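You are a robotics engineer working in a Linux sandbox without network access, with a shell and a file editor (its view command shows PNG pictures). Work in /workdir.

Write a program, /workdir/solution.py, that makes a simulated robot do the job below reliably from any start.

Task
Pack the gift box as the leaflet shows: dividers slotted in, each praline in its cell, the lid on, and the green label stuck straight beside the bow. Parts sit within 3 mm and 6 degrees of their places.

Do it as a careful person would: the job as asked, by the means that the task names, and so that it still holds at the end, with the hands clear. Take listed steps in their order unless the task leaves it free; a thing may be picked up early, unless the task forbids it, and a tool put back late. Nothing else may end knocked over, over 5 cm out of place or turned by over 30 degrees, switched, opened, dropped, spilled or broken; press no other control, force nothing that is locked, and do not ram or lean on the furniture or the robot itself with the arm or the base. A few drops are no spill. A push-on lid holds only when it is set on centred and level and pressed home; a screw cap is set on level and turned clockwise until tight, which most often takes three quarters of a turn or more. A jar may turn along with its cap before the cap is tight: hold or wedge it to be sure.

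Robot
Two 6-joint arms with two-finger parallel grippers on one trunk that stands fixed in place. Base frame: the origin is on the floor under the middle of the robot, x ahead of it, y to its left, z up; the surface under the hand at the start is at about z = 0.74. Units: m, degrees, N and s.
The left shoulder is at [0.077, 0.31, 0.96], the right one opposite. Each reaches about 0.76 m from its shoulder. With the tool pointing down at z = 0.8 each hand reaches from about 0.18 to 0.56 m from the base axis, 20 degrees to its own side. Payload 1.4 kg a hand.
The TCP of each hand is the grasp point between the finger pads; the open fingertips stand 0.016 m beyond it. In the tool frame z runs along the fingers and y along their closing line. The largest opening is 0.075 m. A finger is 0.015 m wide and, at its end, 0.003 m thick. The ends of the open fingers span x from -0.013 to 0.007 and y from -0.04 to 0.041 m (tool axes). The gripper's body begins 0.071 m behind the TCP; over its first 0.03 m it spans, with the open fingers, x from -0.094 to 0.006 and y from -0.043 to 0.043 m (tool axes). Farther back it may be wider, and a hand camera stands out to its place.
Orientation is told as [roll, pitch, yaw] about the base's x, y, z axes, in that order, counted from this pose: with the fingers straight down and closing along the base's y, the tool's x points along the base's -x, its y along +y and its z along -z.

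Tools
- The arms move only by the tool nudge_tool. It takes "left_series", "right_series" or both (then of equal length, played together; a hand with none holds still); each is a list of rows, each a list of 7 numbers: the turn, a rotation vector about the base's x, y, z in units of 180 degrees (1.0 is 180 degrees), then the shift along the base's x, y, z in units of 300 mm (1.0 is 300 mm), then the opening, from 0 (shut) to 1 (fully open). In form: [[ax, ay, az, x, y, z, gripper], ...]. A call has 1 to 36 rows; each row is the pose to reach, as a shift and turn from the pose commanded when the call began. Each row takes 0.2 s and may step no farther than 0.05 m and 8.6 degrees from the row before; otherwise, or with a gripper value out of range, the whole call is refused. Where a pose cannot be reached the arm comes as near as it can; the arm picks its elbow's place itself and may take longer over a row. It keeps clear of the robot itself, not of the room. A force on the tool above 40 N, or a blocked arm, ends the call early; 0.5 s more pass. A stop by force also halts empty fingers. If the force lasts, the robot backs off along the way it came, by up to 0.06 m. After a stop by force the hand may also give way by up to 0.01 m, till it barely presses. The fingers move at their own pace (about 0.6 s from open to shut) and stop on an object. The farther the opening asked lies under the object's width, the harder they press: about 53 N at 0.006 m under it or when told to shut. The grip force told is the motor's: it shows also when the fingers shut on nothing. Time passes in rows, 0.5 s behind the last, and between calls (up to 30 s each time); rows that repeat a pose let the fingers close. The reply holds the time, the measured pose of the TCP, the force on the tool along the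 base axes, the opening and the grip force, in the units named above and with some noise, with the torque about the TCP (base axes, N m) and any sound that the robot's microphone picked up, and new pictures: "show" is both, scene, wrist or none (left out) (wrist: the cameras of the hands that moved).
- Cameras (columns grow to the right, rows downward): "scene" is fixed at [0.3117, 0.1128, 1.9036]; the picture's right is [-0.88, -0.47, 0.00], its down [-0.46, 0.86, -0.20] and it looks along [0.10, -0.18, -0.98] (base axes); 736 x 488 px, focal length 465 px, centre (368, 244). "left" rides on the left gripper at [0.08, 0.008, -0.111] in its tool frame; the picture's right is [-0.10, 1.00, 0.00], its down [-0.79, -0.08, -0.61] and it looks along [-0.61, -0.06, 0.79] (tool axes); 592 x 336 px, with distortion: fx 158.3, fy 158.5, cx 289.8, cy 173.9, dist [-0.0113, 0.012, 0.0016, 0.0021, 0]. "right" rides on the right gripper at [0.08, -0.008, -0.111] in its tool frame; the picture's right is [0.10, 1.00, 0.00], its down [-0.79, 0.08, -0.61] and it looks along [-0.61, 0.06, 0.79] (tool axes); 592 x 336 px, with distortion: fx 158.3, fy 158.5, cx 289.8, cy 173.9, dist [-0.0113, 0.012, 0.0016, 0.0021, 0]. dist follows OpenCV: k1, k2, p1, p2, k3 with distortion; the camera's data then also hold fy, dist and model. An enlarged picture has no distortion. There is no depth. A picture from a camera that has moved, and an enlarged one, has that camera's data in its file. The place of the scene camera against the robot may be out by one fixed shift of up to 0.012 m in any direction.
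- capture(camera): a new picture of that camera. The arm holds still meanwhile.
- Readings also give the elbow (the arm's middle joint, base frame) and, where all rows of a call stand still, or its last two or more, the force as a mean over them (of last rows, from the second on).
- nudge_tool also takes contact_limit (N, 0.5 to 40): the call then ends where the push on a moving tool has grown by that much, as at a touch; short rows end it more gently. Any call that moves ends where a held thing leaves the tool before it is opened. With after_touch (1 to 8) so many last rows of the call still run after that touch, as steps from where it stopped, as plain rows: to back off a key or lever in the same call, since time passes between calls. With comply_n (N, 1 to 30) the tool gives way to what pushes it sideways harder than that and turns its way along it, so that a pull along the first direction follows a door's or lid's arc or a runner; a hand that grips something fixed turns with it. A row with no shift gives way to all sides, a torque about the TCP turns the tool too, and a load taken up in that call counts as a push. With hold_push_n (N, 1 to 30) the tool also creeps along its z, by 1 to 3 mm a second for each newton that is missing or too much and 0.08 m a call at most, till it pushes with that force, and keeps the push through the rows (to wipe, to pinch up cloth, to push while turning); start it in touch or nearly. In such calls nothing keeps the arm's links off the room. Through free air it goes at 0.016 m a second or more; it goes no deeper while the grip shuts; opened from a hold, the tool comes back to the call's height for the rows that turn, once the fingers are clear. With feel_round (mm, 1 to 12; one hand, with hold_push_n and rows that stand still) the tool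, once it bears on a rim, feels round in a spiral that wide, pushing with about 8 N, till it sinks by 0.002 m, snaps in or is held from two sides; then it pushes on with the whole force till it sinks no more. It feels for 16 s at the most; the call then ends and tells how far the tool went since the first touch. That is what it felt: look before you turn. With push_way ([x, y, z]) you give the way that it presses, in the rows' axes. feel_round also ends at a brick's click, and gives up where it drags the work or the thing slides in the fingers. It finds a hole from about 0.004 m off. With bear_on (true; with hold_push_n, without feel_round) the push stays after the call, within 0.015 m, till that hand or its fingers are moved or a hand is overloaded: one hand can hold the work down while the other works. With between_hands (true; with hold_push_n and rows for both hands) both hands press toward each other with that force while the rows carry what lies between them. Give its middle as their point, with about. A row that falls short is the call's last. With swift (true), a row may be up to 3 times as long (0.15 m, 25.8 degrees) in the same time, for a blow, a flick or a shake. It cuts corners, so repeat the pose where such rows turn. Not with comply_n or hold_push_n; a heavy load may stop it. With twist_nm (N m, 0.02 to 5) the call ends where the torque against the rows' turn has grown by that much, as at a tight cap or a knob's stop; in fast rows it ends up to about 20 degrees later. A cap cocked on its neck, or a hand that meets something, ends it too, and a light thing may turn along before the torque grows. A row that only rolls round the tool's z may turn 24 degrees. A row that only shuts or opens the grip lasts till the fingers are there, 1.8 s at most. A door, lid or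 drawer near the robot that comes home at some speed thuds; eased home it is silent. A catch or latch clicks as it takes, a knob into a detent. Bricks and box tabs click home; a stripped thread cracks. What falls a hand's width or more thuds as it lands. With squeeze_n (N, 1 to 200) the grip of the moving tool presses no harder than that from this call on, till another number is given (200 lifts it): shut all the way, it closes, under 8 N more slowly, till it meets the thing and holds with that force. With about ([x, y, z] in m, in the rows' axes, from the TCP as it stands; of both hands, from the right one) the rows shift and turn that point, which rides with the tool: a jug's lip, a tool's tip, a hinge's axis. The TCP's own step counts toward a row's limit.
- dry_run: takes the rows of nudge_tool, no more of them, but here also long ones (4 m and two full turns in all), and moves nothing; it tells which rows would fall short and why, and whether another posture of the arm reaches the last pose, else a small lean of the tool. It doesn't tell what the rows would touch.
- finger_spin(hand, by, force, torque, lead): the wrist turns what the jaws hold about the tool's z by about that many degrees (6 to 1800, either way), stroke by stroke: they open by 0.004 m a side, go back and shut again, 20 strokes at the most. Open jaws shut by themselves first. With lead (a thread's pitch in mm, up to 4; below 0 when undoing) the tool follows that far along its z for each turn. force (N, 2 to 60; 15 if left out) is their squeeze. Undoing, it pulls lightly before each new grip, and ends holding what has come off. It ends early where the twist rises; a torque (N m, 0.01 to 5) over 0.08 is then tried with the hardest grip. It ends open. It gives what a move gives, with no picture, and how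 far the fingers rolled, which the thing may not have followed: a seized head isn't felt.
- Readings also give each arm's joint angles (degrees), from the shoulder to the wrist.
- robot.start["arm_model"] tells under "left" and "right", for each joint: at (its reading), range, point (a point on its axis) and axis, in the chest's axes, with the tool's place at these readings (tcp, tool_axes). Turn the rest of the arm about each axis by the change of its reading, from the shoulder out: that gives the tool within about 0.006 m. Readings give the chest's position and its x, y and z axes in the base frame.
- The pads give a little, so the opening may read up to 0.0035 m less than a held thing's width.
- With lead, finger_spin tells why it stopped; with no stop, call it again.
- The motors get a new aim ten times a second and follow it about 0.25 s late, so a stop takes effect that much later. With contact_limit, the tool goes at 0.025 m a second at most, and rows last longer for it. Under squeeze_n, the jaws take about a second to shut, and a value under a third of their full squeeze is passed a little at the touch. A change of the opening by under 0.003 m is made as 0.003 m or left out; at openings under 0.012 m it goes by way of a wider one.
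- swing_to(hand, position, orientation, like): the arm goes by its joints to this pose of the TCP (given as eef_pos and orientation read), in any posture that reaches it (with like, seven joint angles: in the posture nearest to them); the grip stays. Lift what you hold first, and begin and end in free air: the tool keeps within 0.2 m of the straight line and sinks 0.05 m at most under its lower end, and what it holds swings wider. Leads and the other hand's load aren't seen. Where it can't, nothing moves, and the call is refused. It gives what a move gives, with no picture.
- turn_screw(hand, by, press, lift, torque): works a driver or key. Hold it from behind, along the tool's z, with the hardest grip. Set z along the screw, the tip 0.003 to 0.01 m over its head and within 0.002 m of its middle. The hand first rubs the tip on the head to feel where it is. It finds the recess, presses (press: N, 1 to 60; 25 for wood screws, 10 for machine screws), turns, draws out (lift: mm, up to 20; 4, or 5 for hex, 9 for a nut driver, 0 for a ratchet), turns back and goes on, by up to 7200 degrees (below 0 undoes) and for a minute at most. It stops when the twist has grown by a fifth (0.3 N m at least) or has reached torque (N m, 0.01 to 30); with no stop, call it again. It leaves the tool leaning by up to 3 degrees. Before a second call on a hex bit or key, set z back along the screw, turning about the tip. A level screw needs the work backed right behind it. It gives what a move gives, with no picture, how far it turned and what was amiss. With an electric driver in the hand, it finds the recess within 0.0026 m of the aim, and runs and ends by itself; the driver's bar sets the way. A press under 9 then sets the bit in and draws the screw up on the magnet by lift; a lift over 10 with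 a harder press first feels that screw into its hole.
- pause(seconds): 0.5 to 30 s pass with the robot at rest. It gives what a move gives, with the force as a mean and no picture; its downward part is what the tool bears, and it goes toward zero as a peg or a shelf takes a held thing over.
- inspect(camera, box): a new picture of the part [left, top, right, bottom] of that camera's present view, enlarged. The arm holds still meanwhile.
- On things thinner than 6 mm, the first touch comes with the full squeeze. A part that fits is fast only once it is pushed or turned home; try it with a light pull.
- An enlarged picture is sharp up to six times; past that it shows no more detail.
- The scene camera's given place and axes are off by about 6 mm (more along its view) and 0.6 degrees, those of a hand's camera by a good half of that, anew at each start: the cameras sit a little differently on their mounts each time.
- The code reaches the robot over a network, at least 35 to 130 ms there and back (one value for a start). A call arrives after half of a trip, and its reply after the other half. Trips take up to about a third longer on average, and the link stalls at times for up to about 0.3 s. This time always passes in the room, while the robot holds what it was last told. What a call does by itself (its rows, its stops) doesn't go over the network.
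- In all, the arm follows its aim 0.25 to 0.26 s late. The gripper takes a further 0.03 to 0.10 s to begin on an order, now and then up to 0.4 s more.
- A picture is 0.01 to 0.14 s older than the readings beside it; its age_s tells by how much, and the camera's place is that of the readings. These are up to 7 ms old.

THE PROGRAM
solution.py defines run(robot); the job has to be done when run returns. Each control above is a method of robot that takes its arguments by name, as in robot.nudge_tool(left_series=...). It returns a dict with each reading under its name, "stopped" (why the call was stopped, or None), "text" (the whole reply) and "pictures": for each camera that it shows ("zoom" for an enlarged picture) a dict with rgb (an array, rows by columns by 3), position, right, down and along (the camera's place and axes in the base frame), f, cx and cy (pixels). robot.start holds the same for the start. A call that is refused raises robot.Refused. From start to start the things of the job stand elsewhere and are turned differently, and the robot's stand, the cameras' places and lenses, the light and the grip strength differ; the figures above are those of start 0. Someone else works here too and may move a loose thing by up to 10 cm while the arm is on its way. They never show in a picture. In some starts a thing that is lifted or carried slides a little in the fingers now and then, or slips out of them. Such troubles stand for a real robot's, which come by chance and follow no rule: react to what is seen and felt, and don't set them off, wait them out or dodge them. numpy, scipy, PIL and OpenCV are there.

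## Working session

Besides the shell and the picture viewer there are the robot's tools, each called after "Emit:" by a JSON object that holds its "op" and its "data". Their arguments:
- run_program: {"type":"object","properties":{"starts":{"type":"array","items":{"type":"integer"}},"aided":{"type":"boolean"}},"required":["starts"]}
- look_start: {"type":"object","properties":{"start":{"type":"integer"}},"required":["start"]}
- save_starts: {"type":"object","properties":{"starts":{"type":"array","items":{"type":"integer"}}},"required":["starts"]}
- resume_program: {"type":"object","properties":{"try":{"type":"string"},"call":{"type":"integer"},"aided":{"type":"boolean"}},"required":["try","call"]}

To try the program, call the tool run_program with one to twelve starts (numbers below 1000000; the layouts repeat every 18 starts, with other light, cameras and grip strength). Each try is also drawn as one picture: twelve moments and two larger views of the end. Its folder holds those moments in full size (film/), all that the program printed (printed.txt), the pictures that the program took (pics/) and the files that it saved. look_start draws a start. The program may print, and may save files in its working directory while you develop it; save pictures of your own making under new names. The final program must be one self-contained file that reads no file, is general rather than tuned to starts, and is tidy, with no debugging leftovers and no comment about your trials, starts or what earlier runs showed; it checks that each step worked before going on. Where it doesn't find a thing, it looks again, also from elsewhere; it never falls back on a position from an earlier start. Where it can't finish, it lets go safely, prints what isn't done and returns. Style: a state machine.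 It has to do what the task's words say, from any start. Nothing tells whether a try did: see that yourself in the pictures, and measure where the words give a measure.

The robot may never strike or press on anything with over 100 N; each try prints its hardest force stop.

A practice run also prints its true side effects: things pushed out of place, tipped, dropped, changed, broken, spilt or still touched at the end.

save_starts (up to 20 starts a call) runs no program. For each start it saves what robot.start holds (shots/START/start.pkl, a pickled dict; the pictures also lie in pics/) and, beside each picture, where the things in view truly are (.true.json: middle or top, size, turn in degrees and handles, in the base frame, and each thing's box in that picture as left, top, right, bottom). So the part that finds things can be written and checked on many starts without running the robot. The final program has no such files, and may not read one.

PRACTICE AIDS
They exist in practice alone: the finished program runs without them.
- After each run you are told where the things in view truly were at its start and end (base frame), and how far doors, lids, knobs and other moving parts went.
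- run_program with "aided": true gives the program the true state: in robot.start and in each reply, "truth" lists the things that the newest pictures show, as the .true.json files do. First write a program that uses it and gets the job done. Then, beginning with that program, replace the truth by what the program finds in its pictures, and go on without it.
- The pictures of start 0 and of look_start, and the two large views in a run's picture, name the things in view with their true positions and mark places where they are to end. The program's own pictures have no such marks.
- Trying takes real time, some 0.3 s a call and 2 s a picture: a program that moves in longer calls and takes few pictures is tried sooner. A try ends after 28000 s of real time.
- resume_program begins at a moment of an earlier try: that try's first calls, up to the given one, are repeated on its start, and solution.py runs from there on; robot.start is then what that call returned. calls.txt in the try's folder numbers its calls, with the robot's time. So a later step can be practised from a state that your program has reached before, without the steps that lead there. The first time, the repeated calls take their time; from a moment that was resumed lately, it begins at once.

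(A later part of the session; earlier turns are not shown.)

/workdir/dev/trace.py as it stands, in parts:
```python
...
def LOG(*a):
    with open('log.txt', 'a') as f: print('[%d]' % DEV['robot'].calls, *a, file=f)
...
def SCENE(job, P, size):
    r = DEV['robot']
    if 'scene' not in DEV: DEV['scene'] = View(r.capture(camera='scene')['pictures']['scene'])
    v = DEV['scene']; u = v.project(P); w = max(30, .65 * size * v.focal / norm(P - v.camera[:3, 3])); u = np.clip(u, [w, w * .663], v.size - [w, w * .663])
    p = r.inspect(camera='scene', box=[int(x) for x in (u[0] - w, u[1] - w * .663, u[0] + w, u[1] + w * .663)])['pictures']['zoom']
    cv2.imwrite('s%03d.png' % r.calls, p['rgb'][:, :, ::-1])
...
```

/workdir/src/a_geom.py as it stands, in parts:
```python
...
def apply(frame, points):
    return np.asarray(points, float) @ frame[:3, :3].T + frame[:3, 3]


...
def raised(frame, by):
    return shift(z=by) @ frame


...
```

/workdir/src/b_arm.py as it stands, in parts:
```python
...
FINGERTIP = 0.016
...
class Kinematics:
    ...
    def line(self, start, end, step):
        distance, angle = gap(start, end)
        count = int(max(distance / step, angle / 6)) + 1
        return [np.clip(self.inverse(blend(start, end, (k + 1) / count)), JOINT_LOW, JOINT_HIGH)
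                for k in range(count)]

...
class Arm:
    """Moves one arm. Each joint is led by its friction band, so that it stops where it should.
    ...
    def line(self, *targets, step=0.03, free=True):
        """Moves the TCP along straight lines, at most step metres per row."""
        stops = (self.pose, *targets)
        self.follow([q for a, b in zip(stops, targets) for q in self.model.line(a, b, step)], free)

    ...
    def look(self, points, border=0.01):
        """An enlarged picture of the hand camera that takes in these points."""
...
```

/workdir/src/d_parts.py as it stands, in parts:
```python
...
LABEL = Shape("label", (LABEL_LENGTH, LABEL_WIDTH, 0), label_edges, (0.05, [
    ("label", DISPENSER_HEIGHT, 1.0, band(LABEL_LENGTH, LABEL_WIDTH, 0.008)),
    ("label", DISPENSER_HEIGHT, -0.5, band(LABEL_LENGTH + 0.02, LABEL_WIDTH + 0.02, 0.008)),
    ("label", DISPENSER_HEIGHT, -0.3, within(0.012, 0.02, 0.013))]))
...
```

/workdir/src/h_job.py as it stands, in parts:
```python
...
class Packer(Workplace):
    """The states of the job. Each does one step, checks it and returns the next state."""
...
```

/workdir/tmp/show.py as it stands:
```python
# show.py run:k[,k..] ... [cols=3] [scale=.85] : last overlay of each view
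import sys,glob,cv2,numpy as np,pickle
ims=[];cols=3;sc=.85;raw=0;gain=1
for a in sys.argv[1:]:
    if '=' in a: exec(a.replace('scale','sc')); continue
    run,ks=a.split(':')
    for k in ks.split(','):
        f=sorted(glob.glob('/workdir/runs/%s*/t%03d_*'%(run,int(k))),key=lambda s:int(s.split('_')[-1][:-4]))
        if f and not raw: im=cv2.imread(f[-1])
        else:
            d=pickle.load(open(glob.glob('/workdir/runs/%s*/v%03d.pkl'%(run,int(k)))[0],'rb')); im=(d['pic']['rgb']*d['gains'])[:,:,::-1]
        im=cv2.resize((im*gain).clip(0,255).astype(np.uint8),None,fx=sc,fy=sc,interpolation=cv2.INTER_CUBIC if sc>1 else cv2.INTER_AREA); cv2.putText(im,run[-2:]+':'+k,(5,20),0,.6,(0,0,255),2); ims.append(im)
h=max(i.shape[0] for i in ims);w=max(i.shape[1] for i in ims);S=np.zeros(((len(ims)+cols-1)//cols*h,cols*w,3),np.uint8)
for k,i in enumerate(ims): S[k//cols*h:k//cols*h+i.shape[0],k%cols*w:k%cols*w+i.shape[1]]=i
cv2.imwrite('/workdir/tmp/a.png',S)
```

```bash
cd /workdir && grep -n "def \|^class " src/h_job.py | sed -n 1,120p; wc -l src/*.py
```

```text
19:def pinch(arm, thickness, what, force=200):
27:def lookout(arm, praline, grip):
32:def seat_of(praline):
41:def cell_grips(height):
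47:def righting(held):
58:class Packer(Workplace):
61:    def __init__(self, robot):
68:    def undone(self):
75:    def start(self):
81:    def choose(self):
106:    def recover(self):
120:    def note_loss(self):
129:    def look_again(self):
133:    def finish(self):
143:    def free_spot(self, load):
153:    def calibrate_right(self):
157:    def calibrate_left(self):
161:    def survey_near(self):
168:    def survey_far(self):
175:    def box_astray(self):
182:    def take_box(self):
201:    def set_box(self):
215:    def divider_grip(self, divider, rack):
225:    def take_divider(self):
246:    def slide_rack(self, goal):
263:    def pull_rack(self):
282:    def show_divider(self):
300:    def insert_divider(self):
307:        def tool(push, depth, rise=0, side=0):
313:        def standing():
338:    def cell_cost(self, tool):
342:    def open_cells(self):
347:    def access(self, arm, praline, grip, opening, solids):
356:    def fetch_grip(self, arm, praline):
367:    def raking_grip(self, arm, praline):
384:    def packing_grip(self, arm, praline):
396:    def take_praline(self):
419:    def grasp(self, arm, praline, grip, place=None):
426:    def close_in(self, arm, praline, plan, opening):
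445:    def rake_praline(self, arm, praline):
459:    def look_down(self, frame, height):
468:    def look_at(self, kind, place):
480:    def search_box(self, kinds):
504:    def search_praline(self):
506:        def count():
520:    def lift_stray(self, stray):
543:    def stage_praline(self):
552:        def land(tool):
557:        def cost(tool):
574:    def place_praline(self):
579:        def tool(height, inward=0.0):
604:    def check_praline(self, learn=0.0):
625:    def pinch_in_cell(self, off):
640:    def centre_praline(self, off):
652:    def lift_praline(self, off):
663:    def take_lid(self):
677:    def set_lid(self):
683:        def tool(draw, depth, rises=(0, 0)):
709:    def check_lid(self):
725:    def take_label(self):
733:        def cost(pitch, yaw, place):
759:    def label_frame(self, place, height, back):
764:    def label_tool(self, height, back=0.0):
767:    def watch_label(self):
771:    def measure_package(self):
782:    def aim_label(self):
803:    def lay_label(self):
821:    def leave_label(self):
836:    def dab(self, spot):
854:    def press_label(self):
863:    def check_label(self):
879:def run(robot):
   111 src/a_geom.py
   247 src/b_arm.py
   240 src/c_vision.py
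   323 src/d_parts.py
    54 src/e_calib.py
   104 src/f_room.py
   245 src/g_cell.py
   895 src/h_job.py
  2219 total
```

View /workdir/tmp/a.png

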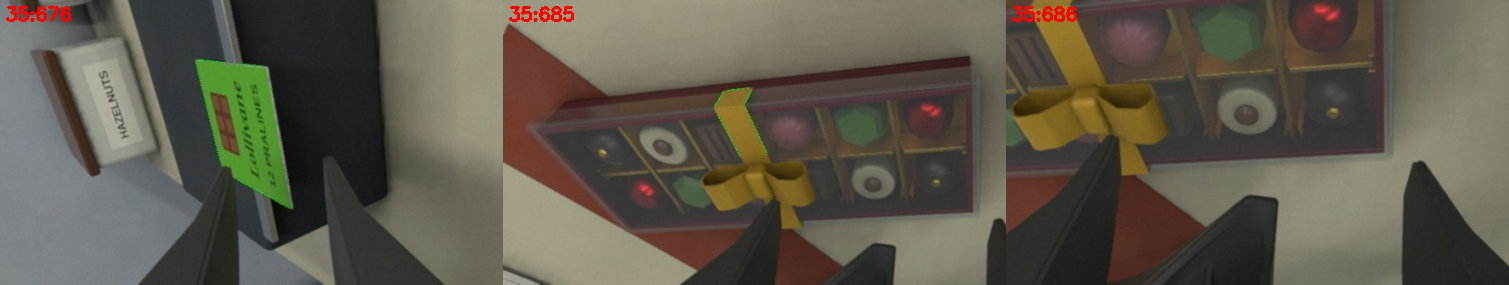

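```bash
cd /workdir && sed -n 1,152p src/h_job.py
```

```text
# ---------------------------------------------------------------------------- the job

WORK_POSE = (0.355, -0.16, 150)
SHOW_POINT, STAGE = (0.37, -0.15, 0.855), (0.31, 0.03)
WALL_OPENING, PLATE_OPENING, PRALINE_OPENING, CELL_OPENING = 0.016, 0.02, 0.044, 0.028
DIVIDER_GRIP, CELL_GRIP, PRALINE_SQUEEZE = 0.0085, 0.012, 3
LABEL_OPENING, DAB_OPENING, LABEL_SLOPE = 0.03, 0.022, 25
# The fingers draw the label back by this much as they leave it.
LABEL_CREEP = 0.0009
# The height of the label's far edge if it did not bend, how far short of its place, and the error to stop at.
LABEL_STEPS = ((-0.002, 0.001, 0), (-0.006, 0.0012, 0), (-0.009, 0.0008, 0.0007),
               (-0.009, 0, 0.0007), (-0.009, 0, 0.001), (-0.009, 0, 0.0015), (-0.009, 0, 0.002))
EASY_REACH = 0.66
ATTEMPTS = 10


def pinch(arm, thickness, what, force=200):
    """Shuts the fingers on a thing. The pads give, so the opening reads less than its thickness."""
    width = arm.close(force)
    LOG("pinch", width)  #DEV
    if not max(0.25 * thickness, thickness - 0.013) < width < 1.02 * thickness + 0.001:
        raise Setback("the fingers missed the " + what)


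def lookout(arm, praline, grip):
    """The pose above a grip from which a praline is measured. The camera must not see it too flat."""
    return raised(grounded(praline.pose) @ grip, max(0.03, 0.09 - (grip @ arm.mount)[2, 3]))


def seat_of(praline):
    """The cell in which a praline in the box's frame stands upright, if there is one."""
    for cell in CELLS:
        off = praline.pose[:3, 3] - cell.pose[:3, 3]
        if np.abs(off[:2]).max() < 0.007 and off[2] < 0.008 and tilt_of(praline.lean) < 25:
            return cell
    return None


def cell_grips(height):
    """The grips that fit into a cell, each with its cost."""
    return [(abs(tilt - 15) / 20, round_grip(direction, tilt, height))
            for direction, tilt in product((-90, 90), (5, 10, 15, 20, 25))]


def righting(held):
    """How to set down a praline that is held like this: (cost, the hand's tilt).

    One that cannot be brought near enough to upright is first laid on its side.
    """
    tilts = np.arange(-35, 51)
    leans = np.degrees(np.arccos(np.clip(-held[::2, 2] @ [np.sin(np.radians(tilts)), np.cos(np.radians(tilts))], -1, 1)))
    costs = np.where(leans < STEADY_LEAN, leans / 20, 3 + np.abs(leans - 90) / 20) + np.abs(tilts - 15) / 400
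    return costs.min() + 2 * abs(held[1, 2]), tilts[costs.argmin()]


class Packer(Workplace):
    """The states of the job. Each does one step, checks it and returns the next state."""

    def __init__(self, robot):
        super().__init__(robot)
        self.box_place = self.rack_home = self.label_place = self.lost = None
        self.rack_pulled = self.closed = self.label_laid = self.labelled = False
        self.unchecked, self.attempt, self.failed, self.tries = [], [], [], Counter()
        self.drift = np.zeros(2)

    def undone(self):
        """The steps of the leaflet that are still to do."""
        steps = [("slot in a divider", divider in self.slotted) for divider in DIVIDERS]
        steps += [("pack a %s praline" % cell.kind.name, cell in self.packed) for cell in CELLS]
        steps += [("put the lid on", self.closed), ("stick the label on", self.labelled)]
        return [step for step, done in steps if not done]

    def start(self):
        for arm in (self.left, self.right):
            arm.swing(resting_pose(arm))
        self.parked = {"left", "right"}
        return self.choose

    def choose(self):
        """Goes on with what a hand holds, or else with the first thing that is not done."""
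        self.attempt = []
        if self.missing and not (self.load and self.load.thing is self.missing):
            return self.look_again
        if self.load:
            carriers = {BOX: self.set_box, LID: self.set_lid, LABEL: self.leave_label if self.label_laid else self.aim_label}
            carriers.update(dict.fromkeys(DIVIDERS, self.show_divider))
            return carriers.get(self.load.thing, self.place_praline if self.load.goal is not None else self.stage_praline)
        for wanted, state in ((not self.right.calibrated, self.calibrate_right),
                              (LID not in self.known and not self.closed, self.survey_near),
                              (self.unchecked, self.check_praline),
                              (self.lost, self.search_praline),
                              (PACKAGE in self.known and not self.closed, self.check_lid),
                              (self.box_astray(), self.take_box),
                              (not self.left.calibrated, self.calibrate_left),
                              (len(self.slotted) < len(DIVIDERS), self.take_divider),
                              (LABEL not in self.known and not self.closed, self.survey_far),
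                              (len(self.packed) < len(CELLS), self.take_praline),
                              (not self.closed, self.take_lid),
                              (not self.labelled, self.press_label if self.label_laid else self.take_label)):
            if wanted:
                return state
        return self.finish

    def recover(self):
        """Lifts the hands off the work after a setback, but for one that would tear at the lid by the label."""
        self.failed += self.attempt
        for arm in (self.right, self.left):
            if arm.name not in self.parked and not (self.label_laid and self.load and self.load.arm is arm):
                arm.send([arm.command] * 4)
                if self.load and self.load.arm is arm and not self.load.present:
                    self.note_loss()
                if arm.grip == 0 and not (self.load and self.load.arm is arm):
                    arm.open_to(arm.opening + 0.004)
                arm.line(raised(arm.pose, np.clip(0.83 - arm.pose[2, 3], 0.005, 0.05)), step=0.006, free=False)
            arm.anchor()
        return self.choose

    def note_loss(self):
        """Notes where to look for what has slipped out of the fingers. It may have moved packed pralines."""
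        thing, frame, self.load = self.load.thing, self.load.pose, None
        if thing in (BOX, LID):
            self.unchecked += self.packed
            self.known[thing], self.missing = at((*frame[:2, 3], TABLE), level(frame)), thing
        elif isinstance(thing, Praline):
            self.lost = thing, frame[:3, 3]

    def look_again(self):
        self.find(self.missing)
        return self.choose

    def finish(self):
        """Sets down what a hand still holds, clears the hands away and tells what is not done."""
        if self.load:
            load, spot = self.load, self.free_spot(self.load)
            self.travel(load.arm, load.tool(raised(spot, 0.02)))
            load.arm.line(load.tool(spot), step=0.004, free=False)
            self.let_go(load.arm, load.width + 0.012)
        for arm in (self.right, self.left):
            self.park(arm)

    def free_spot(self, load):
        """A place on the table with room for what a hand holds."""
        solids, arm, height = self.solids(load.thing), load.arm, TABLE + DISPENSER_HEIGHT * (load.thing is LABEL)
        frames = [(np.hypot(x - load.pose[0, 3], y - load.pose[1, 3]), at((x, y, height), level(load.pose)))
                  for x, y in product(np.arange(0.25, 0.6, 0.04), np.arange(-0.4, 0.45, 0.04))]
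        return cheapest(frames, lambda frame: self.cost(arm, load.tool(raised(frame, 0.01)), PLATE_OPENING, solids[1:])
                        + crowding(clearance(frame, footprint(load.thing), solids[1:]), 0.02), "set the part down")

    # ------------------------------------------------------------------------ getting ready
```

```bash
cd /workdir && sed -n 660,895p src/h_job.py
```

```text
    # ------------------------------------------------------------------------ lid

    def take_lid(self):
        """Takes the lid by the ends of its bow, in a way that also suits the box."""
        arm, lid, solids = self.right, self.find(LID), self.solids(LID)
        grips = [(tilt / 40, round_grip(direction, tilt, LID_HEIGHT + 0.002), rot_z(flip) @ LID_SEAT)
                 for direction, tilt, flip in product((-90, 90), range(9, 56, 3), (0, 180))]
        grip, seat = cheapest(grips, lambda grip, seat: self.cost(arm, lid @ grip, FULL_OPENING, solids)
                              + arm.model.strain(self.known[BOX] @ seat @ grip), "take the lid")
        LOG("lid grip", V(grip))  #DEV
        self.approach(arm, LID, grip, FULL_OPENING)
        pinch(arm, BOW, "bow", 25)
        self.load = Load(arm, LID, inv(arm.pose) @ self.known[LID], seat)
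        arm.line(raised(arm.pose, 0.02), step=0.004, free=False)
        return self.set_lid

    def set_lid(self):
        """Hooks a far corner of the lid over the box, draws the box into line with it and lowers the rest."""
        arm, load = self.right, self.load
        ways = -np.sign(apply(inv(load.held), arm.mount[:3, 3])[1]) * np.ones(2)
        corner = np.r_[ways * (np.array(LID.size[:2]) / 2 - LID_WALL), 0]

        def tool(draw, depth, rises=(0, 0)):
            """Millimetres: how far the corner is drawn in and lies under the rim, and the other corners over it."""
            place = np.r_[ways * (np.array(BOX.size[:2]) / 2 - draw / 1e3), BOX_HEIGHT - LID_SEAT[2, 3] - depth / 1e3]
            slopes = np.degrees(np.array(rises) / 2e3 / corner[:2])
            return load.tool(self.known[BOX] @ load.goal @ pose(place, (-slopes[1], slopes[0], 0)) @ pose(-corner))
        self.hover(arm, BOX, lambda: tool(-5, -70, (12, 12)))
        fit = track(arm.look(apply(load.pose, LID.corners), 0.015), lid_edges, load.pose, (0.002, 0.006, 0.006, 6, 1, 1))
        LOG("lid in hand %.2f" % fit.share, V(inv(load.pose) @ fit.pose))  #DEV
        if fit.share < LID.share:
            raise Setback("the lid is not seen clearly in the fingers")
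        load.held = inv(arm.pose) @ fit.pose
        arm.line(tool(-5, -6, (12, 12)), step=0.01)
        arm.settle(tool(-5, -4, (12, 12)), 0.001, tries=3)
        arm.line(tool(-5, 8, (12, 12)), tool(2, 8, (12, 12)), step=0.002, free=False)
        arm.line(tool(3, 7, (0, 12)), tool(4, 6), step=0.001, free=False)
        arm.line(tool(3.5, 13), tool(3.5, 21), step=0.002, free=False)
        seated = load.pose
        height = (inv(self.known[BOX] @ load.goal) @ seated)[2, 3]
        LOG("lid rel", V(inv(self.known[BOX] @ load.goal) @ seated), arm.readings["right_ft_force"])  #DEV
        if height > 0.0035:
            raise Setback("the lid stands %.0f mm high" % (height * 1e3))
        arm.line(load.tool(seated), free=False)
        self.known[LID], self.known[PACKAGE] = seated, seated @ inv(load.goal)
        self.let_go(arm, FULL_OPENING, 0.06)
        return self.check_lid

    def check_lid(self):
        """The ribbon must lie where a lid that is right down on the box has it."""
        view = self.right.look(apply(self.known[PACKAGE], PACKAGE.corners))
        self.measure(self.right, PACKAGE, view)
        seat = self.known[PACKAGE] @ LID_SEAT
        fit = track(view, ribbon_edges, seat, (0.003, 0.002, 0.004, 2, 0.5, 0.5))
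        LOG("ribbon %.2f" % fit.share, V(inv(seat) @ fit.pose))  #DEV
        if fit.share < 0.4 or gap(seat, fit.pose)[0] > 0.004:
            self.known[BOX] = self.known.pop(PACKAGE)
            raise Setback("the lid does not sit right")
        del self.known[BOX], self.known[LID]
        self.closed = True
        return self.choose

    # ------------------------------------------------------------------------ label

    def take_label(self):
        """Pinches the end that sticks out of the dispenser and peels the label off upward."""
        arm = self.left
        self.travel(arm, self.viewpoint(arm, self.find(LABEL)[:3, 3], 0.07, 20))
        self.measure(arm, LABEL)
        label = self.known[LABEL] = level(self.known[LABEL])
        solids = self.solids(LABEL)

        def cost(pitch, yaw, place):
            taking = [label @ label_grip(pitch, yaw) @ shift(z=-back) for back in (0, 0.027)]
            laying = [self.label_frame(place, 0, back) @ label_grip(0, yaw) for back in (0, 0.03)]
            return sum(self.cost(arm, tool, LABEL_OPENING, solids, 0.02) for tool in taking) + sum(map(arm.model.strain, laying))
        # Steep fingers shove the label away as they shut.
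        pitch, yaw, self.label_place = cheapest(
            [(((pitch - 8) / 18) ** 4 + (yaw / 8) ** 2, pitch, yaw, rot_z(flip) @ LABEL_PLACE)
             for pitch, yaw, flip in product(range(8, 49, 2), range(-10, 11, 5), (0, 180))], cost, "reach the label")
        grip, arm.grip = label_grip(pitch, yaw), LABEL_OPENING / FULL_OPENING
        self.travel(arm, label @ grip @ shift(z=-0.027), 0.84)
        fit = track(arm.look(apply(label, LABEL.corners), 0.025), label_edges, label, [0.004] * 3 + [0.7] * 3, (20, 10, 4, 2))
        LOG("label %.2f" % fit.share, V(inv(label) @ fit.pose), pitch, yaw)  #DEV
        if fit.share < 0.3:
            raise Setback("the label is not where it was")
        target = at(fit.pose[:3, 3], label) @ grip
        arm.line(target @ shift(z=-0.018), target, step=0.005)
        arm.settle(target, 0.001, 0.001, 6)
        if gap(arm.pose, target)[0] > 0.003:
            raise Setback("the fingers do not get to the label")
        # The label is too thin to be felt: it counts as held until a camera tells otherwise.
        self.load = Load(arm, LABEL, inv(label_grip(0, yaw)), width=0)
        arm.close()
        LOG("pinched", arm.opening, arm.readings["left_ft_force"])  #DEV
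        arm.line(raised(arm.pose, 0.03), raised(arm.pose, 0.05), step=0.003, free=False)
        return self.aim_label

    def label_frame(self, place, height, back):
        """The label sloping down to its far edge, which is this high over its place and this far short of it."""
        far = self.known[PACKAGE] @ place @ LABEL_FRONT
        return far @ shift(-back, 0, height) @ rot_y(LABEL_SLOPE) @ inv(LABEL_FRONT)

    def label_tool(self, height, back=0.0):
        return self.load.tool(self.label_frame(self.label_place, height, back))

    def watch_label(self):
        point, self.right.grip = apply(self.known[PACKAGE] @ self.label_place, (0.015, 0, 0)), 1.0
        self.travel(self.right, self.viewpoint(self.right, point, 0.1, 15, 10), 0.87, alone=False)

    def measure_package(self):
        """Measures the closed box, and by the ribbon how the lid lies within its play. Returns the picture."""
        view = self.right.look(apply(self.known[PACKAGE], PACKAGE.corners))
        self.measure(self.right, PACKAGE, view)
        fit = track(view, ribbon_edges, self.known[PACKAGE] @ LID_SEAT, (0.001, 0.0007, 0.0002, 0.1, 0.1, 0.1), (6, 3, 2))
        LOG("ribbon %.2f" % fit.share, V(inv(self.known[PACKAGE] @ LID_SEAT) @ fit.pose))  #DEV
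        if fit.share < 0.4:
            raise Setback("the lid does not sit right")
        self.known[PACKAGE] = fit.pose @ inv(LID_SEAT)
        return view

    def aim_label(self):
        """Steered by the right camera, brings the label's far edge just above its place."""
        arm, eye, load = self.left, self.right, self.load
        self.travel(arm, self.label_tool(0.03), 0.84)
        self.watch_label()
        for height in (0.01, 0.003, 0.003, 0.003, 0.003, 0.003):
            self.measure_package()
            fit = track(eye.look(apply(load.pose, LABEL.corners), 0.02), label_edges, load.pose,
                        [0.01] * 3 + [3] * 3, (60, 30, 12, 6, 3, 2))
            LOG("label in hand %.2f" % fit.share, V(inv(load.pose) @ fit.pose))  #DEV
            if fit.share < LABEL.share:
                self.load = load if fit.share > 0.1 else None
                raise Setback("the label is not seen clearly in the fingers")
            load.held = inv(arm.pose) @ fit.pose
            off = inv(self.known[PACKAGE] @ self.label_place @ LABEL_FRONT) @ load.pose @ LABEL_FRONT
            LOG("off", V(off))  #DEV
            if norm(off[:2, 3]) < 0.0012 and off[2, 3] < 0.005:
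                return self.lay_label
            arm.settle(self.label_tool(height), 0.0005, 0.001)
        raise Setback("the label does not come over its place")

    def lay_label(self):
        """Lowers the label step by step. Its far edge slides ahead as it bends, and is steered onto its place."""
        arm, load = self.left, self.load
        for height, back, tolerance in LABEL_STEPS:
            arm.ease(self.label_tool(height, back), (load.held @ LABEL_FRONT)[:3, 3])
            view = self.measure_package()
            far = self.known[PACKAGE] @ self.label_place @ LABEL_FRONT
            fit = track(view, label_front_edges, far @ rot_y(12), (0.003, 0.003, 0.0002, 0.5, 10, 2), (20, 12, 6, 3, 2))
            off, supposed = (inv(far) @ fit.pose)[:2, 3] - (LABEL_CREEP, 0), (inv(far) @ load.pose @ LABEL_FRONT)[:2, 3]
            LOG("far edge %.2f" % fit.share, V(inv(far) @ fit.pose), supposed * 1e3)  #DEV
            if fit.share < 0.5:
                raise Setback("the label's edge is not seen clearly")
            if norm(off) < tolerance:
                break
            load.held = inv(arm.pose) @ far @ shift(*(off - supposed)) @ inv(far) @ load.pose
            self.label_laid = True
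        return self.leave_label

    def leave_label(self):
        """The label's glue holds on to the lower finger, so the other hand keeps the label down as it leaves."""
        arm, tip = self.left, (0, 0, FINGERTIP)
        self.dab(0.023)
        if arm.grip == 0:
            arm.creep(self.label_tool(-0.011, 0.0015), 0.002, SMOOTH_JOINTS, tip)
        LOG("tip", apply(inv(self.known[PACKAGE] @ self.label_place) @ arm.pose, tip) * 1e3)  #DEV
        arm.grip = 0.012 / FULL_OPENING
        arm.creep(self.label_tool(-0.011, 0.028), 0.002, SMOOTH_JOINTS, tip)
        LOG("tip", apply(inv(self.known[PACKAGE] @ self.label_place) @ arm.pose, tip) * 1e3, self.right.readings["right_ft_force"])  #DEV
        away, self.load = self.label_tool(0.02, 0.045), None
        arm.line(raised(arm.pose, 0.01), away, step=0.008)
        self.right.line(raised(self.right.pose, 0.03), step=0.008)
        return self.press_label

    def dab(self, spot):
        """Presses the right fingertips on the label at this place along it."""
        arm, place = self.right, self.known[PACKAGE] @ self.label_place
        grip = cheapest([(0, plate_grip(0, 0, 25, turn)) for turn in (0, 180)],
                        lambda grip: arm.model.strain(place @ grip), "press the label")
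        tool, depth = place @ shift(spot) @ grip @ shift(-0.006, 0, -0.001), 0.006
        arm.grip = DAB_OPENING / FULL_OPENING
        arm.line(raised(arm.pose, 0.008), raised(tool, 0.006), step=0.008)
        arm.settle(raised(tool, 0.004), 0.001, 0.002, 2)
        while depth < 0.018:
            arm.line(raised(tool, -depth), step=0.003, free=False)
            reached = tool[2, 3] - arm.pose[2, 3]
            LOG("dab", V(inv(tool) @ arm.pose), reached, arm.readings["right_ft_force"])  #DEV
            if depth - reached > 0.005:
                return
            depth = reached + 0.0065
        raise Setback("the fingers do not meet the label")

    def press_label(self):
        self.park(self.left)
        self.watch_label()
        self.measure_package()
        for spot in (0.008, -0.008, -0.023):
            self.dab(spot)
        self.right.line(raised(self.right.pose, 0.03), step=0.008)
        return self.check_label

    def check_label(self):
        self.watch_label()
        view = self.measure_package()
        place = self.known[PACKAGE] @ self.label_place
        fit = track(view, label_edges, place, (0.005, 0.005, 0.002, 0.5, 0.5, 5), (30, 12, 6, 3, 2))
        LOG("final %.2f" % fit.share, V(inv(place) @ fit.pose))  #DEV
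        FINAL(self)  #DEV
        distance, angle = gap(place, fit.pose)
        if fit.share < LABEL.share:
            raise Setback("the label is not seen on the lid")
        if distance > 0.003 or angle > 6:
            print("The label is stuck %.1f mm and %.0f degrees off its place." % (distance * 1e3, angle))
        self.labelled = True
        return self.choose


def run(robot):
    robot = WATCH(robot)  #DEV
    job = Packer(robot)
    state, setbacks = job.start, Counter()
    job, state = RESUME(robot, job, state)  #DEV
    while state:
        CHECKPOINT(robot, job, state)  #DEV
        try:
            state = state()
        except (Setback, robot.Refused) as trouble:
            LOG("SETBACK", trouble)  #DEV
            stage = len(job.undone())
            setbacks[stage] += 1
            if setbacks[stage] == ATTEMPTS:
                print("Giving up:", trouble)
            state = job.recover if setbacks[stage] < ATTEMPTS else job.finish if setbacks[stage] < ATTEMPTS + 2 else None
    print("Not done: " + ", ".join(job.undone()) if job.undone() else "The gift box is packed.")
```

```bash
cd /workdir && python tmp/show.py cols=2 scale=1.1 raw=1 gain=1.3 048_start435:696,698,700,702; ls runs/048_start435/film; tail -5 runs/048_start435/printed.txt; sed -n '/^6[78][0-9]/p' runs/048_start435/calls.txt | cut -c1-200
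```

```text
00_0s.png
01_61s.png
02_109s.png
03_194s.png
04_309s.png
05_487s.png
06_672s.png
07_929s.png
08_1146s.png
09_1415s.png
10_1652s.png
11_2012s.png
Giving up: the label is not to be seen
Not done: stick the label on
670 1495.2 s nudge_tool
671 1497.9 s nudge_tool
672 1497.9 s inspect
673 1510.9 s nudge_tool
674 1510.9 s inspect
675 1516.2 s nudge_tool
676 1516.3 s inspect
677 1519.0 s nudge_tool
678 1520.4 s nudge_tool
679 1521.8 s nudge_tool
680 1523.2 s nudge_tool
681 1524.2 s nudge_tool
682 1529.1 s nudge_tool
683 1535.8 s nudge_tool
684 1539.8 s nudge_tool
685 1539.9 s inspect
686 1540.1 s inspect
687 1541.7 s nudge_tool
688 1543.0 s nudge_tool
689 1543.8 s swing_to
```

View /workdir/runs/048_start435/film.png

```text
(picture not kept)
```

```bash
cd /workdir && cat src/f_room.py | sed -n 55,104p; grep -n "LABEL\|DISPENSER" src/d_parts.py src/a_geom.py src/g_cell.py; cat dev/trace.py; cat dev/exp_label.py; cat build.sh; cat dev/resume.txt 2>/dev/null
```

```text
    lowest, best = np.inf, None
    for base, *choice in sorted(options, key=lambda option: option[0]):
        if base + slack >= lowest:
            break
        total = base + cost(*choice)
        if total < lowest:
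            lowest, best = total, choice
    return lowest, best


def cheapest(options, cost, what, slack=0.0):
    best = best_of(options, cost, slack)[1]
    if best is None:
        raise Setback("there is no way to " + what)
    return best[0] if len(best) == 1 else best


def box_walls(box):
    walls = [(shift(y=side * (BOX_WIDTH - WALL) / 2), (BOX_LENGTH, WALL, BOX_HEIGHT)) for side in (-1, 1)]
    walls += [(shift(x=side * (BOX_LENGTH - WALL) / 2), (WALL, BOX_WIDTH, BOX_HEIGHT)) for side in (-1, 1)]
    return [Solid(box @ frame, size) for frame, size in walls]


def footprint(thing, frame=np.eye(4), step=0.02):
    """Points all over the underside of a thing, as spheres without a radius."""
    xs, ys = (np.linspace(-side / 2, side / 2, 2 + int(side / step)) for side in thing.size[:2])
    return np.pad(apply(frame, [(x, y, 0.002) for x in xs for y in ys]), ((0, 0), (0, 1)))


def plate_grip(along, depth, tilt, turn):
    """The tool on an upright plate that runs along x, with the fingers' lowest corner at this height."""
    lean = rot_z(turn) @ rot_y(-tilt) @ FINGERS_DOWN @ shift(z=-FINGERTIP)
    return shift(along, 0, depth + 0.006 * abs(np.sin(np.radians(tilt)))) @ lean


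def label_grip(pitch, yaw):
    """The tool on the label's free end, with the fingers sloping down to it and turned aside by these angles."""
    lean = rot_z(yaw) @ rot_y(pitch - 90) @ rot_z(90) @ FINGERS_DOWN @ shift(z=-FINGERTIP)
    return shift(0.012 - LABEL_LENGTH / 2) @ lean


def round_grip(direction, tilt, height):
    """The tool round an upright axis, with the fingers' lowest corner at this height."""
    lean = rot_z(direction) @ rot_y(-tilt) @ FINGERS_DOWN @ shift(z=0.004 - FINGERTIP)
    return shift(z=height - apply(lean, [(0.006, 0, FINGERTIP), (-0.005, 0, FINGERTIP)])[:, 2].min()) @ lean


def hook_grip(direction, tilt, roll, beyond):
    """The shut fingers, lying flat, with their tips this far beyond a praline's axis and just under its top."""
    return rot_z(direction) @ shift(beyond, 0, 0.016) @ rot_y(-tilt) @ rot_z(roll) @ FINGERS_DOWN @ shift(z=-FINGERTIP)
src/d_parts.py:8:LABEL_LENGTH, LABEL_WIDTH, DISPENSER_HEIGHT = 0.06, 0.05, 0.076
src/d_parts.py:86:    return [(outline(LABEL.corners, eye, 0.001), "label", "not label")]
src/d_parts.py:91:    half = LABEL_WIDTH / 2
src/d_parts.py:103:LABEL = Shape("label", (LABEL_LENGTH, LABEL_WIDTH, 0), label_edges, (0.05, [
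src/d_parts.py:104:    ("label", DISPENSER_HEIGHT, 1.0, band(LABEL_LENGTH, LABEL_WIDTH, 0.008)),
src/d_parts.py:105:    ("label", DISPENSER_HEIGHT, -0.5, band(LABEL_LENGTH + 0.02, LABEL_WIDTH + 0.02, 0.008)),
src/d_parts.py:106:    ("label", DISPENSER_HEIGHT, -0.3, within(0.012, 0.02, 0.013))]))
src/d_parts.py:169:LABEL_PLACE, LABEL_FRONT = pose((0.0748, 0, PACKAGE.size[2] + 0.0013), UP * 90), shift(LABEL_LENGTH / 2)
src/g_cell.py:13:            LABEL: ((0.52, 0.38), (0.44, 0.44), (0.58, 0.28)),
src/g_cell.py:66:            if shape is LABEL:
src/g_cell.py:67:                return [Solid(at((*apply(frame, (0.038, 0, 0))[:2], TABLE), frame), (0.14, 0.12, DISPENSER_HEIGHT))]
src/g_cell.py:126:        guess = raised(guess, DISPENSER_HEIGHT if shape is LABEL else 0)


# ---- dev only
import pickle, time, os, io
np.set_printoptions(precision=2, suppress=True, linewidth=200)
VIEWS = []; COUNT = [0]; DEV = {}
def NOTE_VIEW(view, picture, gains):
    view.index = DEV['robot'].calls
    pickle.dump(dict(pic={k: v for k, v in picture.items()}, camera=view.camera, tool=view.tool, opening=view.opening, gains=gains), open('v%03d.pkl' % view.index, 'wb'))
def TRACE(view, points, found, misses, seen):
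    im = view.rgb[:, :, ::-1].clip(0,255).astype(np.uint8).copy()
    for q, m in zip(found, misses): im[int(round(q[1])), int(round(q[0]))] = (0, 255, 0) if abs(m) < .9 else (255, 0, 255)
    COUNT[0] += 1; cv2.imwrite('t%03d_%03d.jpg' % (view.index, COUNT[0]), im, [1, 93])
def V(T): return np.round(as_vector(T) * ([1e3] * 3 + [1] * 3), 1).tolist()
def LOG(*a):
    with open('log.txt', 'a') as f: print('[%d]' % DEV['robot'].calls, *a, file=f)
class WATCH:
    def __init__(self, robot): self.inner, self.calls, self.start, self.Refused = robot, 0, robot.start, robot.Refused; DEV['robot'] = self
    def __getattr__(self, name):
        def call(**k):
            self.calls += 1; r = getattr(self.inner, name)(**k)
            if r.get('stopped'): LOG('STOPPED', r['stopped'])
            if r.get('truth'): DEV['truth'] = r['truth']; pickle.dump(r['truth'], open('truth%03d.pkl' % self.calls, 'wb'))
            for line in r['text'].splitlines():
                if not line.startswith(('time_s', 'left_', 'right_', 'chest', 'left joints allow', 'right joints allow', 'taken')) and name != 'inspect': LOG('TEXT', line[:200])
            return r
        return call
def FIXED():
    d = {k: v for k, v in globals().items() if isinstance(v, (Shape, Divider))}
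    d.update({'K%d' % i: v for i, v in enumerate(KINDS)}); d.update({'C%d' % i: v for i, v in enumerate(CELLS)}); d.update({'S%d' % i: v for i, v in enumerate(SHORT_DIVIDERS)})
    d.update({k: v for k, v in globals().items() if isinstance(v, type) and v.__module__ == Shape.__module__}); d['robot'] = DEV['robot']
    return d
def CHECKPOINT(robot, job, state):
    ids = {id(v): k for k, v in FIXED().items()}
    class P(pickle.Pickler):
        def persistent_id(self, o): return ids.get(id(o))
    name = getattr(state, 'func', state).__name__
    DEV['state'] = name; DEV.setdefault('visits', Counter())[name] += 1
    LOG('STATE', name, job.left.readings.get('time_s'), round(time.time() - DEV.setdefault('t0', time.time())))
    with open('ck%03d.pkl' % robot.calls, 'wb') as f: P(f, 2).dump((job, name, robot.calls))
def RESUME(robot, job, state):
    if not os.path.exists('/workdir/dev/resume.txt') or robot.start.get('time_s') == 0: return job, state
    fixed = FIXED()
    class U(pickle.Unpickler):
        def persistent_load(self, k): return fixed[k]
    path, *name = open('/workdir/dev/resume.txt').read().split()
    old, was, robot.calls = U(open(path, 'rb')).load()
    old.left.readings.update({k: v for k, v in robot.start.items() if k.startswith(('left_', 'right_', 'time'))})
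    for k, v in job.__dict__.items(): old.__dict__.setdefault(k, v)
    return old, getattr(old, name[0] if name else was)
def SHOT(arm, points, border=.01): return arm.look(points, border)
def SCENE(job, P, size):
    r = DEV['robot']
    if 'scene' not in DEV: DEV['scene'] = View(r.capture(camera='scene')['pictures']['scene'])
    v = DEV['scene']; u = v.project(P); w = max(30, .65 * size * v.focal / norm(P - v.camera[:3, 3])); u = np.clip(u, [w, w * .663], v.size - [w, w * .663])
    p = r.inspect(camera='scene', box=[int(x) for x in (u[0] - w, u[1] - w * .663, u[0] + w, u[1] + w * .663)])['pictures']['zoom']
    cv2.imwrite('s%03d.png' % r.calls, p['rgb'][:, :, ::-1])
def FINAL(self):
    SCENE(self, self.known[PACKAGE][:3, 3], .25)
def TRUE(self, cell):
    t = DEV.get('truth')
    if not t: return ''
    box = [x for x in t if x['name'] == 'praline box']
    if not box: return ''
    pts = [x['centre'] for x in t if 'divider' in x['name'] or x['name'] == 'praline box']
    yaw = box[0]['yaw']; yaw += 180 * (abs(wrap(yaw - yaw_of(self.known[BOX]))) > 90)
    if abs(wrap(yaw - yaw_of(self.known[BOX]))) < 1: yaw += np.clip(wrap(yaw_of(self.known[BOX]) - yaw), -.5, .5)
    B = pose(np.mean(pts, 0) if len(pts) == 7 else box[0]['centre'], UP * yaw) @ cell.pose
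    for x in t:
        p = apply(inv(B), x['centre'])
        if cell.kind.name in x['name'] and norm(p[:2]) < .02: return 'TRUE', (p[:2] * 1e3).round(1).tolist(), x['tilt'], round(wrap(x['yaw'] - yaw, 90 if cell.kind.flats == 90 else 60))
    return ''
_choose = Packer.choose
def choose(self):
    if self.left.calibrated and not self.slotted:
        self.slotted = list(DIVIDERS); self.packed = list(CELLS)
    return _choose(self)
Packer.choose = choose
_aim = Packer.aim_label
def aim_label(self):
    SCENE(self, self.load.pose[:3, 3], .15); self.left.look(apply(self.load.pose, LABEL.corners), .02)
    return _aim(self)
Packer.aim_label = aim_label
_loss = Packer.note_loss
def note_loss(self):
    _loss(self); self.unchecked = []
Packer.note_loss = note_loss
#!/bin/bash
# build.sh [exp.py ...] = dev build ; build.sh final = clean build
cd /workdir
if [ "$1" = final ]; then cat src/*.py | grep -v '#DEV$' | grep -v '^#MASKS' > solution.py; else cat src/*.py dev/trace.py $@ > solution.py; fi
python3 -m py_compile solution.py && rm -rf __pycache__
/workdir/runs/043_start144/ck133.pkl
```

```bash
cd /workdir && cat src/b_arm.py
```

```text
# ---------------------------------------------------------------------------- the arms

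FINGERS_DOWN = rot_y(180)
FULL_OPENING, LEAST_OPENING = 0.075, 0.0035
FINGERTIP = 0.016
# A finger's cross-sections along the tool's z: (z, x of its slanted edge, thickness).
FINGER_SECTIONS = np.array([(FINGERTIP, -0.005, 0.003), (-0.009, -0.029, 0.008),
                            (-0.03, -0.052, 0.017), (-0.068, -0.094, 0.027)])
UPPER_ARM, FOREARM, WRIST = 0.264, (0.245, 0.06), 0.074
WRIST_TO_TCP = shift(0.1663, 0, -0.044) @ rot_y(90)
TCP_TO_WRIST = inv(WRIST_TO_TCP)
JOINT_LOW = np.array([-148, -88, 22, -88, 2, -118.0])
JOINT_HIGH = np.array([173, 118, 175, 88, 178, 118.0])
COMFORT = np.array([20, 20, 40, 20, 20, 20.0])
FRICTION_BAND = np.array([0.3, 1.15, 0.75, 0.62, 0.65, 0.6])
ALL_BUT_ELBOW, SMOOTH_JOINTS = [0, 1, 3, 4, 5], [0, 3, 4, 5]


class Kinematics:
    """Closed-form model of one arm; side is 1 for the left and -1 for the right one."""

    def __init__(self, side, displacement=0.0):
        self.side = side
        self.shoulder = np.array([0.06, 0.3 * side, 0.96]) + displacement

    def forward(self, q):
        s = self.side
        return (pose(self.shoulder, (0, 0, -s * q[0])) @ pose((0.02, 0, 0), (0, q[1], 0))
                @ pose((0, 0, UPPER_ARM), (0, q[2] - 90, 0))
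                @ pose((FOREARM[0], 0, FOREARM[1]), (0, q[3], 0))
                @ pose((WRIST, 0, 0), (0, 0, s * (q[4] - 90))) @ rot_x(-s * q[5]) @ WRIST_TO_TCP)

    def inverse(self, tool):
        wrist = tool @ TCP_TO_WRIST
        x, y, z = (wrist[:3, 3] - self.shoulder).tolist()
        azimuth = heading((x, y))
        m = (rot_z(-azimuth) @ wrist).tolist()
        pitch = math.atan2(-m[2][0], m[0][0])
        swing, roll = heading((math.hypot(m[0][0], m[2][0]), m[1][0])), heading((m[1][1], -m[1][2]))
        out, rise = math.hypot(x, y) - 0.02 - WRIST * math.cos(pitch), z + WRIST * math.sin(pitch)
        a, b, d = UPPER_ARM, math.hypot(*FOREARM), math.hypot(out, rise)
        bend, lift = (math.degrees(math.acos(max(-1, min(cosine, 1))))
                      for cosine in ((d * d - a * a - b * b) / (2 * a * b), (a * a + d * d - b * b) / (2 * a * d)))
        upper, elbow = 90 - heading((out, rise)) - lift, bend + heading(FOREARM)
        return np.array([-self.side * azimuth, upper, elbow, math.degrees(pitch) - upper - elbow + 90,
                         90 + self.side * swing, -self.side * roll])

    def nearest(self, tool, q, free, height_weight=1.0, tip=(0, 0, 0)):
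        """Joint angles that put a point of the tool where this pose has it, moving only the free joints."""
        def miss(angles):
            now = self.forward(angles)
            return np.r_[(apply(tool, tip) - apply(now, tip)) * [1e3, 1e3, 1e3 * height_weight],
                         rotation_vector(tool @ inv(now)) * [0.3, 0.3, 1.5]]
        q = q.copy()
        for _ in range(2):
            error = miss(q)
            slopes = np.array([error - miss(q + 0.01 * np.eye(6)[j]) for j in free]).T / 0.01
            q[free] += np.linalg.lstsq(slopes, error, rcond=None)[0]
        return q

    def strain(self, tool):
        """What it costs to hold this pose: nothing while all joints are well within their range."""
        q = self.inverse(tool)
        margins = np.minimum(q - JOINT_LOW, JOINT_HIGH - q)
        return np.inf if margins.min() < 2 else float(np.square(np.maximum(1 - margins / COMFORT, 0)).sum())

    def line(self, start, end, step):
        distance, angle = gap(start, end)
        count = int(max(distance / step, angle / 6)) + 1
        return [np.clip(self.inverse(blend(start, end, (k + 1) / count)), JOINT_LOW, JOINT_HIGH)
                for k in range(count)]

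    def azimuth(self, point):
        return heading(np.asarray(point)[:2] - self.shoulder[:2])

    def radius(self, point):
        return norm(np.asarray(point)[:2] - self.shoulder[:2])


class Arm:
    """Moves one arm. Each joint is led by its friction band, so that it stops where it should.

    Poses and joint angles are the readings corrected by the joints' calibrated offsets.
    """

    def __init__(self, robot, readings, name):
        self.robot, self.readings, self.name = robot, readings, name
        self.stated = self.model = Kinematics(1 if name == "left" else -1)
        self.offsets, self.calibrated = np.zeros(6), False
        if "pictures" not in readings or name not in readings["pictures"]: return  #DEV
        self.command = self.reading
        self.lens = readings["pictures"][name]
        self.stated_mount = self.mount = inv(self.reading) @ stated_camera(self.lens)
        self.gains = np.ones(3)
        self.grip = min(1.0, self.opening / FULL_OPENING)
        self.lead = {1: FRICTION_BAND.copy(), -1: -FRICTION_BAND}

    @property
    def reading(self):
        roll, pitch, yaw = self.readings[self.name + "_orientation"]
        return at(self.readings[self.name + "_eef_pos"],
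                  rot_z(yaw) @ rot_y(pitch) @ rot_x(roll) @ FINGERS_DOWN)

    @property
    def joints(self):
        return self.stated.inverse(self.reading) + self.offsets

    @property
    def pose(self):
        return self.model.forward(self.joints)

    @property
    def opening(self):
        return self.readings[self.name + "_opening"]

    @property
    def slack(self):
        """The command's offset at which no joint is pushed either way."""
        return (self.lead[1] + self.lead[-1]) / 2

    def send(self, commands, **options):
        """Plays commanded poses, split up to fit the row limits."""
        poses, last = [], self.command
        for target in commands:
            distance, angle = gap(last, target)
            count = int(max(distance / 0.048, angle / 8.3)) + 1
            poses += [blend(last, target, (k + 1) / count) for k in range(count)]
            last = target
        for first in range(0, len(poses), 36):
            part = poses[first:first + 36]
            rows = [[*rotation_vector(p @ inv(self.command)) / 180,
                     *(p[:3, 3] - self.command[:3, 3]) / 0.3, self.grip] for p in part]
            reply = self.robot.nudge_tool(**{self.name + "_series": np.array(rows).tolist()}, **options)
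            self.readings.update(reply)
            self.command = part[-1]
            if reply["stopped"]:
                self.command = self.reading
                self.lead = {1: FRICTION_BAND.copy(), -1: -FRICTION_BAND}
                raise Setback(reply["stopped"])
            if "out of reach" in reply["text"]:
                self.command = self.reading
                self.anchor()
                if gap(self.reading, poses[-1])[0] > 0.03:
                    raise Setback("the %s hand does not get to its place" % self.name)
                break

    def follow(self, path, free=True):
        """Follows a path of joint angles and eases off. In free air it learns from where it came to rest."""
        last, way, commands = self.joints, np.zeros(6), []
        for q in path:
            moving = np.abs(q - last) > 0.06
            way = np.where(moving, np.sign(q - last), way)
            last = np.where(moving, q, last)
            leads = np.where(way > 0, self.lead[1], np.where(way < 0, self.lead[-1], self.slack))
            commands.append(last + leads)
        commands += [commands[-1]] * 2 + [last + self.slack]
        self.send([self.stated.forward(np.clip(q - self.offsets, JOINT_LOW, JOINT_HIGH)) for q in commands])
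        lesson = np.clip(0.5 * (last - self.joints), -0.25, 0.25) * free
        for sign in (1, -1):
            learned = self.lead[sign] + np.where(way == sign, lesson, 0)
            self.lead[sign] = sign * np.clip(sign * learned, 0.4 * FRICTION_BAND, 1.9 * FRICTION_BAND)

    def line(self, *targets, step=0.03, free=True):
        """Moves the TCP along straight lines, at most step metres per row."""
        stops = (self.pose, *targets)
        self.follow([q for a, b in zip(stops, targets) for q in self.model.line(a, b, step)], free)

    def creep(self, target, step=0.003, joints=ALL_BUT_ELBOW, tip=(0, 0, 0)):
        """A short, slow and exact move of a point of the tool. The elbow, which sticks and jumps, stays as it is."""
        start, q, path = self.pose, self.joints, []
        count = int(gap(start, target)[0] / step) + 1
        for k in range(count):
            q = self.model.nearest(blend(start, target, (k + 1) / count), q, joints, tip=tip)
            path.append(q)
        self.follow(path)

    def settle(self, target, sideways=0.0005, height=0.0015, tries=8):
        """Repeats small corrections, each with the smoothest joints that can make it, ever less strictly."""
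        for count in range(tries):
            ease = 1 + max(count - 2, 0) / 3
            off = target[:3, 3] - self.pose[:3, 3]
            turn = rotation_vector(target @ inv(self.pose))
            LOG("  settle", off * 1e3, turn)  #DEV
            if norm(turn[:2]) > 1.3 * ease or norm(off) > 0.008:
                self.line(target, step=0.01)
            elif max(abs(off[2]) / height, norm(off[:2]) / sideways, abs(turn[2]) / 0.3) > ease:
                smooth = self.model.nearest(target, self.joints, SMOOTH_JOINTS, 0.05)
                if abs(self.model.forward(smooth)[2, 3] - target[2, 3]) < height * ease:
                    self.follow([smooth])
                else:
                    self.creep(target)
            else:
                break

    def ease(self, target, tip):
        """Brings a point of the tool to its place with no risk of a jump. The tool may tilt a little."""
        for tolerance in (0.0004, 0.0004, 0.0005, 0.0006, 0.0008, 0.001):
            LOG("  ease", (apply(target, tip) - apply(self.pose, tip)) * 1e3, rotation_vector(target @ inv(self.pose)))  #DEV
            if norm((apply(target, tip) - apply(self.pose, tip)) * (1, 1, 0.5)) < tolerance:
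                break
            self.creep(target, 0.005, SMOOTH_JOINTS, tip)

    def swing(self, target):
        """Goes by the joints, in free air."""
        joints = self.model.inverse(target) - self.offsets
        command = self.stated.forward(joints)
        turn = command @ inv(FINGERS_DOWN)
        angles = np.degrees([np.arctan2(turn[2, 1], turn[2, 2]), -np.arcsin(turn[2, 0]),
                             np.arctan2(turn[1, 0], turn[0, 0])])
        self.readings.update(self.robot.swing_to(
            hand=self.name, position=command[:3, 3].tolist(), orientation=angles.tolist(),
            like=np.insert(joints, 2, 0).tolist()))
        self.command = command

    def anchor(self):
        """A stop shifts the commands of both arms. A swing on the spot gives this one a known command."""
        with suppress(self.robot.Refused):
            self.swing(self.pose)

    def open_to(self, width, **options):
        self.grip = float(np.clip(width / FULL_OPENING, 0, 1))
        self.send([self.command], **options)

    def close(self, force=200):
        """Shuts the fingers and returns the width at which they stop."""
        self.open_to(0, squeeze_n=force)
        return self.opening

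    def facing(self, point, tilt, turn=0.0):
        """The tool at a point, leaning away from the shoulder and rolled round its own axis."""
        return at(point, rot_z(self.model.azimuth(point)) @ rot_y(-tilt) @ rot_z(turn) @ FINGERS_DOWN)

    def look(self, points, border=0.01):
        """An enlarged picture of the hand camera that takes in these points."""
        seen = apply(inv(self.pose @ self.mount), points).reshape(-1, 3)
        depth = np.maximum(seen[:, 2:], 0.05)
        pixels = seen[:, :2] / depth * self.lens["f"] + [self.lens["cx"], self.lens["cy"]]
        size, margin = np.array(self.lens["rgb"].shape[1::-1]), border * self.lens["f"] / depth
        low, high = (pixels - margin).min(0), (pixels + margin).max(0)
        half = size / 2 * np.clip(((high - low) / size).max(), 1 / 5, 0.9)
        middle = np.clip((low + high) / 2, half, size - half)
        box = np.r_[middle - half, middle + half].round().astype(int).tolist()
        picture = self.robot.inspect(camera=self.name, box=box)["pictures"]["zoom"]
        joints = self.stated.inverse(stated_camera(picture) @ inv(self.stated_mount)) + self.offsets
        tool = self.model.forward(joints)
        return View(picture, tool @ self.mount, tool, self.opening, self.gains)
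```

```bash
cd /workdir && cat > dev/exp_pinch.py <<'EOF'
_close = Arm.close
def close(self, force=200):
    if self.name != 'left': return _close(self, force)
    job = DEV['job']; L = apply(job.known[LABEL], LABEL.corners)
    LOG('tip rel', apply(inv(job.known[LABEL]) @ self.pose, (0, 0, FINGERTIP)) * 1e3)
    self.look(L, .02); SCENE(job, job.known[LABEL][:3, 3], .15)
    r = _close(self, force)
    self.look(L, .02); SCENE(job, job.known[LABEL][:3, 3], .15)
    for k in range(3):
        self.line(raised(self.pose, 0.012), step=0.003, free=False)
        self.look(L, .03); SCENE(job, job.known[LABEL][:3, 3], .15)
    raise SystemExit
Arm.close = close
_take = Packer.take_label
def take_label(self):
    DEV['job'] = self
    try: return _take(self)
    except SystemExit: return None
Packer.take_label = take_label
EOF
echo /workdir/runs/048_start435/ck669.pkl > dev/resume.txt; ./build.sh dev/exp_pinch.py
```

```text
(no output)
```

Emit:
{"op": "resume_program", "data": {"try": "048_start435", "call": 669}}

```text
start 435: the program ran to its end; ended at 1532 s after 27 calls; force stops 0; side effects: gb label is still touched; picture: runs/049_start435/film.png
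truly, at the start (base frame, m): praline box middle [0.392, -0.178, 0.756], turned -106.0 degrees; long divider middle [0.469, -0.505, 0.752], turned -114.0 degrees; short divider middle [0.433, -0.38, 0.752], turned -24.0 degrees; short divider middle [0.413, -0.425, 0.752], turned -24.0 degrees; short divider middle [0.393, -0.471, 0.752], turned -24.0 degrees; short divider middle [0.373, -0.517, 0.752], turned -24.0 degrees; short divider middle [0.352, -0.563, 0.752], turned -24.0 degrees; dark dome praline middle [0.488, 0.115, 0.756], turned 54.0 degrees; dark dome praline middle [0.478, 0.056, 0.756], turned -87.0 degrees; white nut praline middle [0.602, 0.215, 0.754], turned -90.0 degrees; white nut praline middle [0.665, 0.145, 0.749], turned -52.0 degrees; square milk praline middle [0.488, 0.216, 0.755], turned -90.0 degrees; square milk praline middle [0.488, 0.159, 0.755], turned -90.0 degrees; pink fluted praline middle [0.545, 0.102, 0.756], turned -90.0 degrees; pink fluted praline middle [0.57, 0.031, 0.756], turned -173.0 degrees; green pistachio praline middle [0.64, 0.085, 0.753], turned 68.0 degrees
truly, at the end (base frame, m): praline box middle [0.364, -0.159, 0.756], turned 150.0 degrees; long divider middle [0.364, -0.158, 0.753], turned 150.0 degrees; short divider middle [0.432, -0.198, 0.753], turned 60.0 degrees; short divider middle [0.398, -0.178, 0.753], turned 60.0 degrees; short divider middle [0.364, -0.159, 0.753], turned 60.0 degrees; short divider middle [0.33, -0.139, 0.753], turned 60.0 degrees; short divider middle [0.297, -0.119, 0.752], turned 60.0 degrees; dark dome praline middle [0.437, -0.224, 0.756], turned 39.0 degrees; dark dome praline middle [0.289, -0.092, 0.755], turned -102.0 degrees; white nut praline middle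 [0.405, -0.204, 0.754], turned -120.0 degrees; white nut praline middle [0.322, -0.111, 0.754], turned -84.0 degrees; square milk praline middle [0.357, -0.133, 0.755], turned 149.0 degrees; square milk praline middle [0.371, -0.184, 0.755], turned 150.0 degrees; pink fluted praline middle [0.337, -0.166, 0.755], turned -105.0 degrees; pink fluted praline middle [0.391, -0.149, 0.756], turned 171.0 degrees; green pistachio praline middle [0.302, -0.146, 0.755], turned 29.0 degrees
Not done: stick the label on
```

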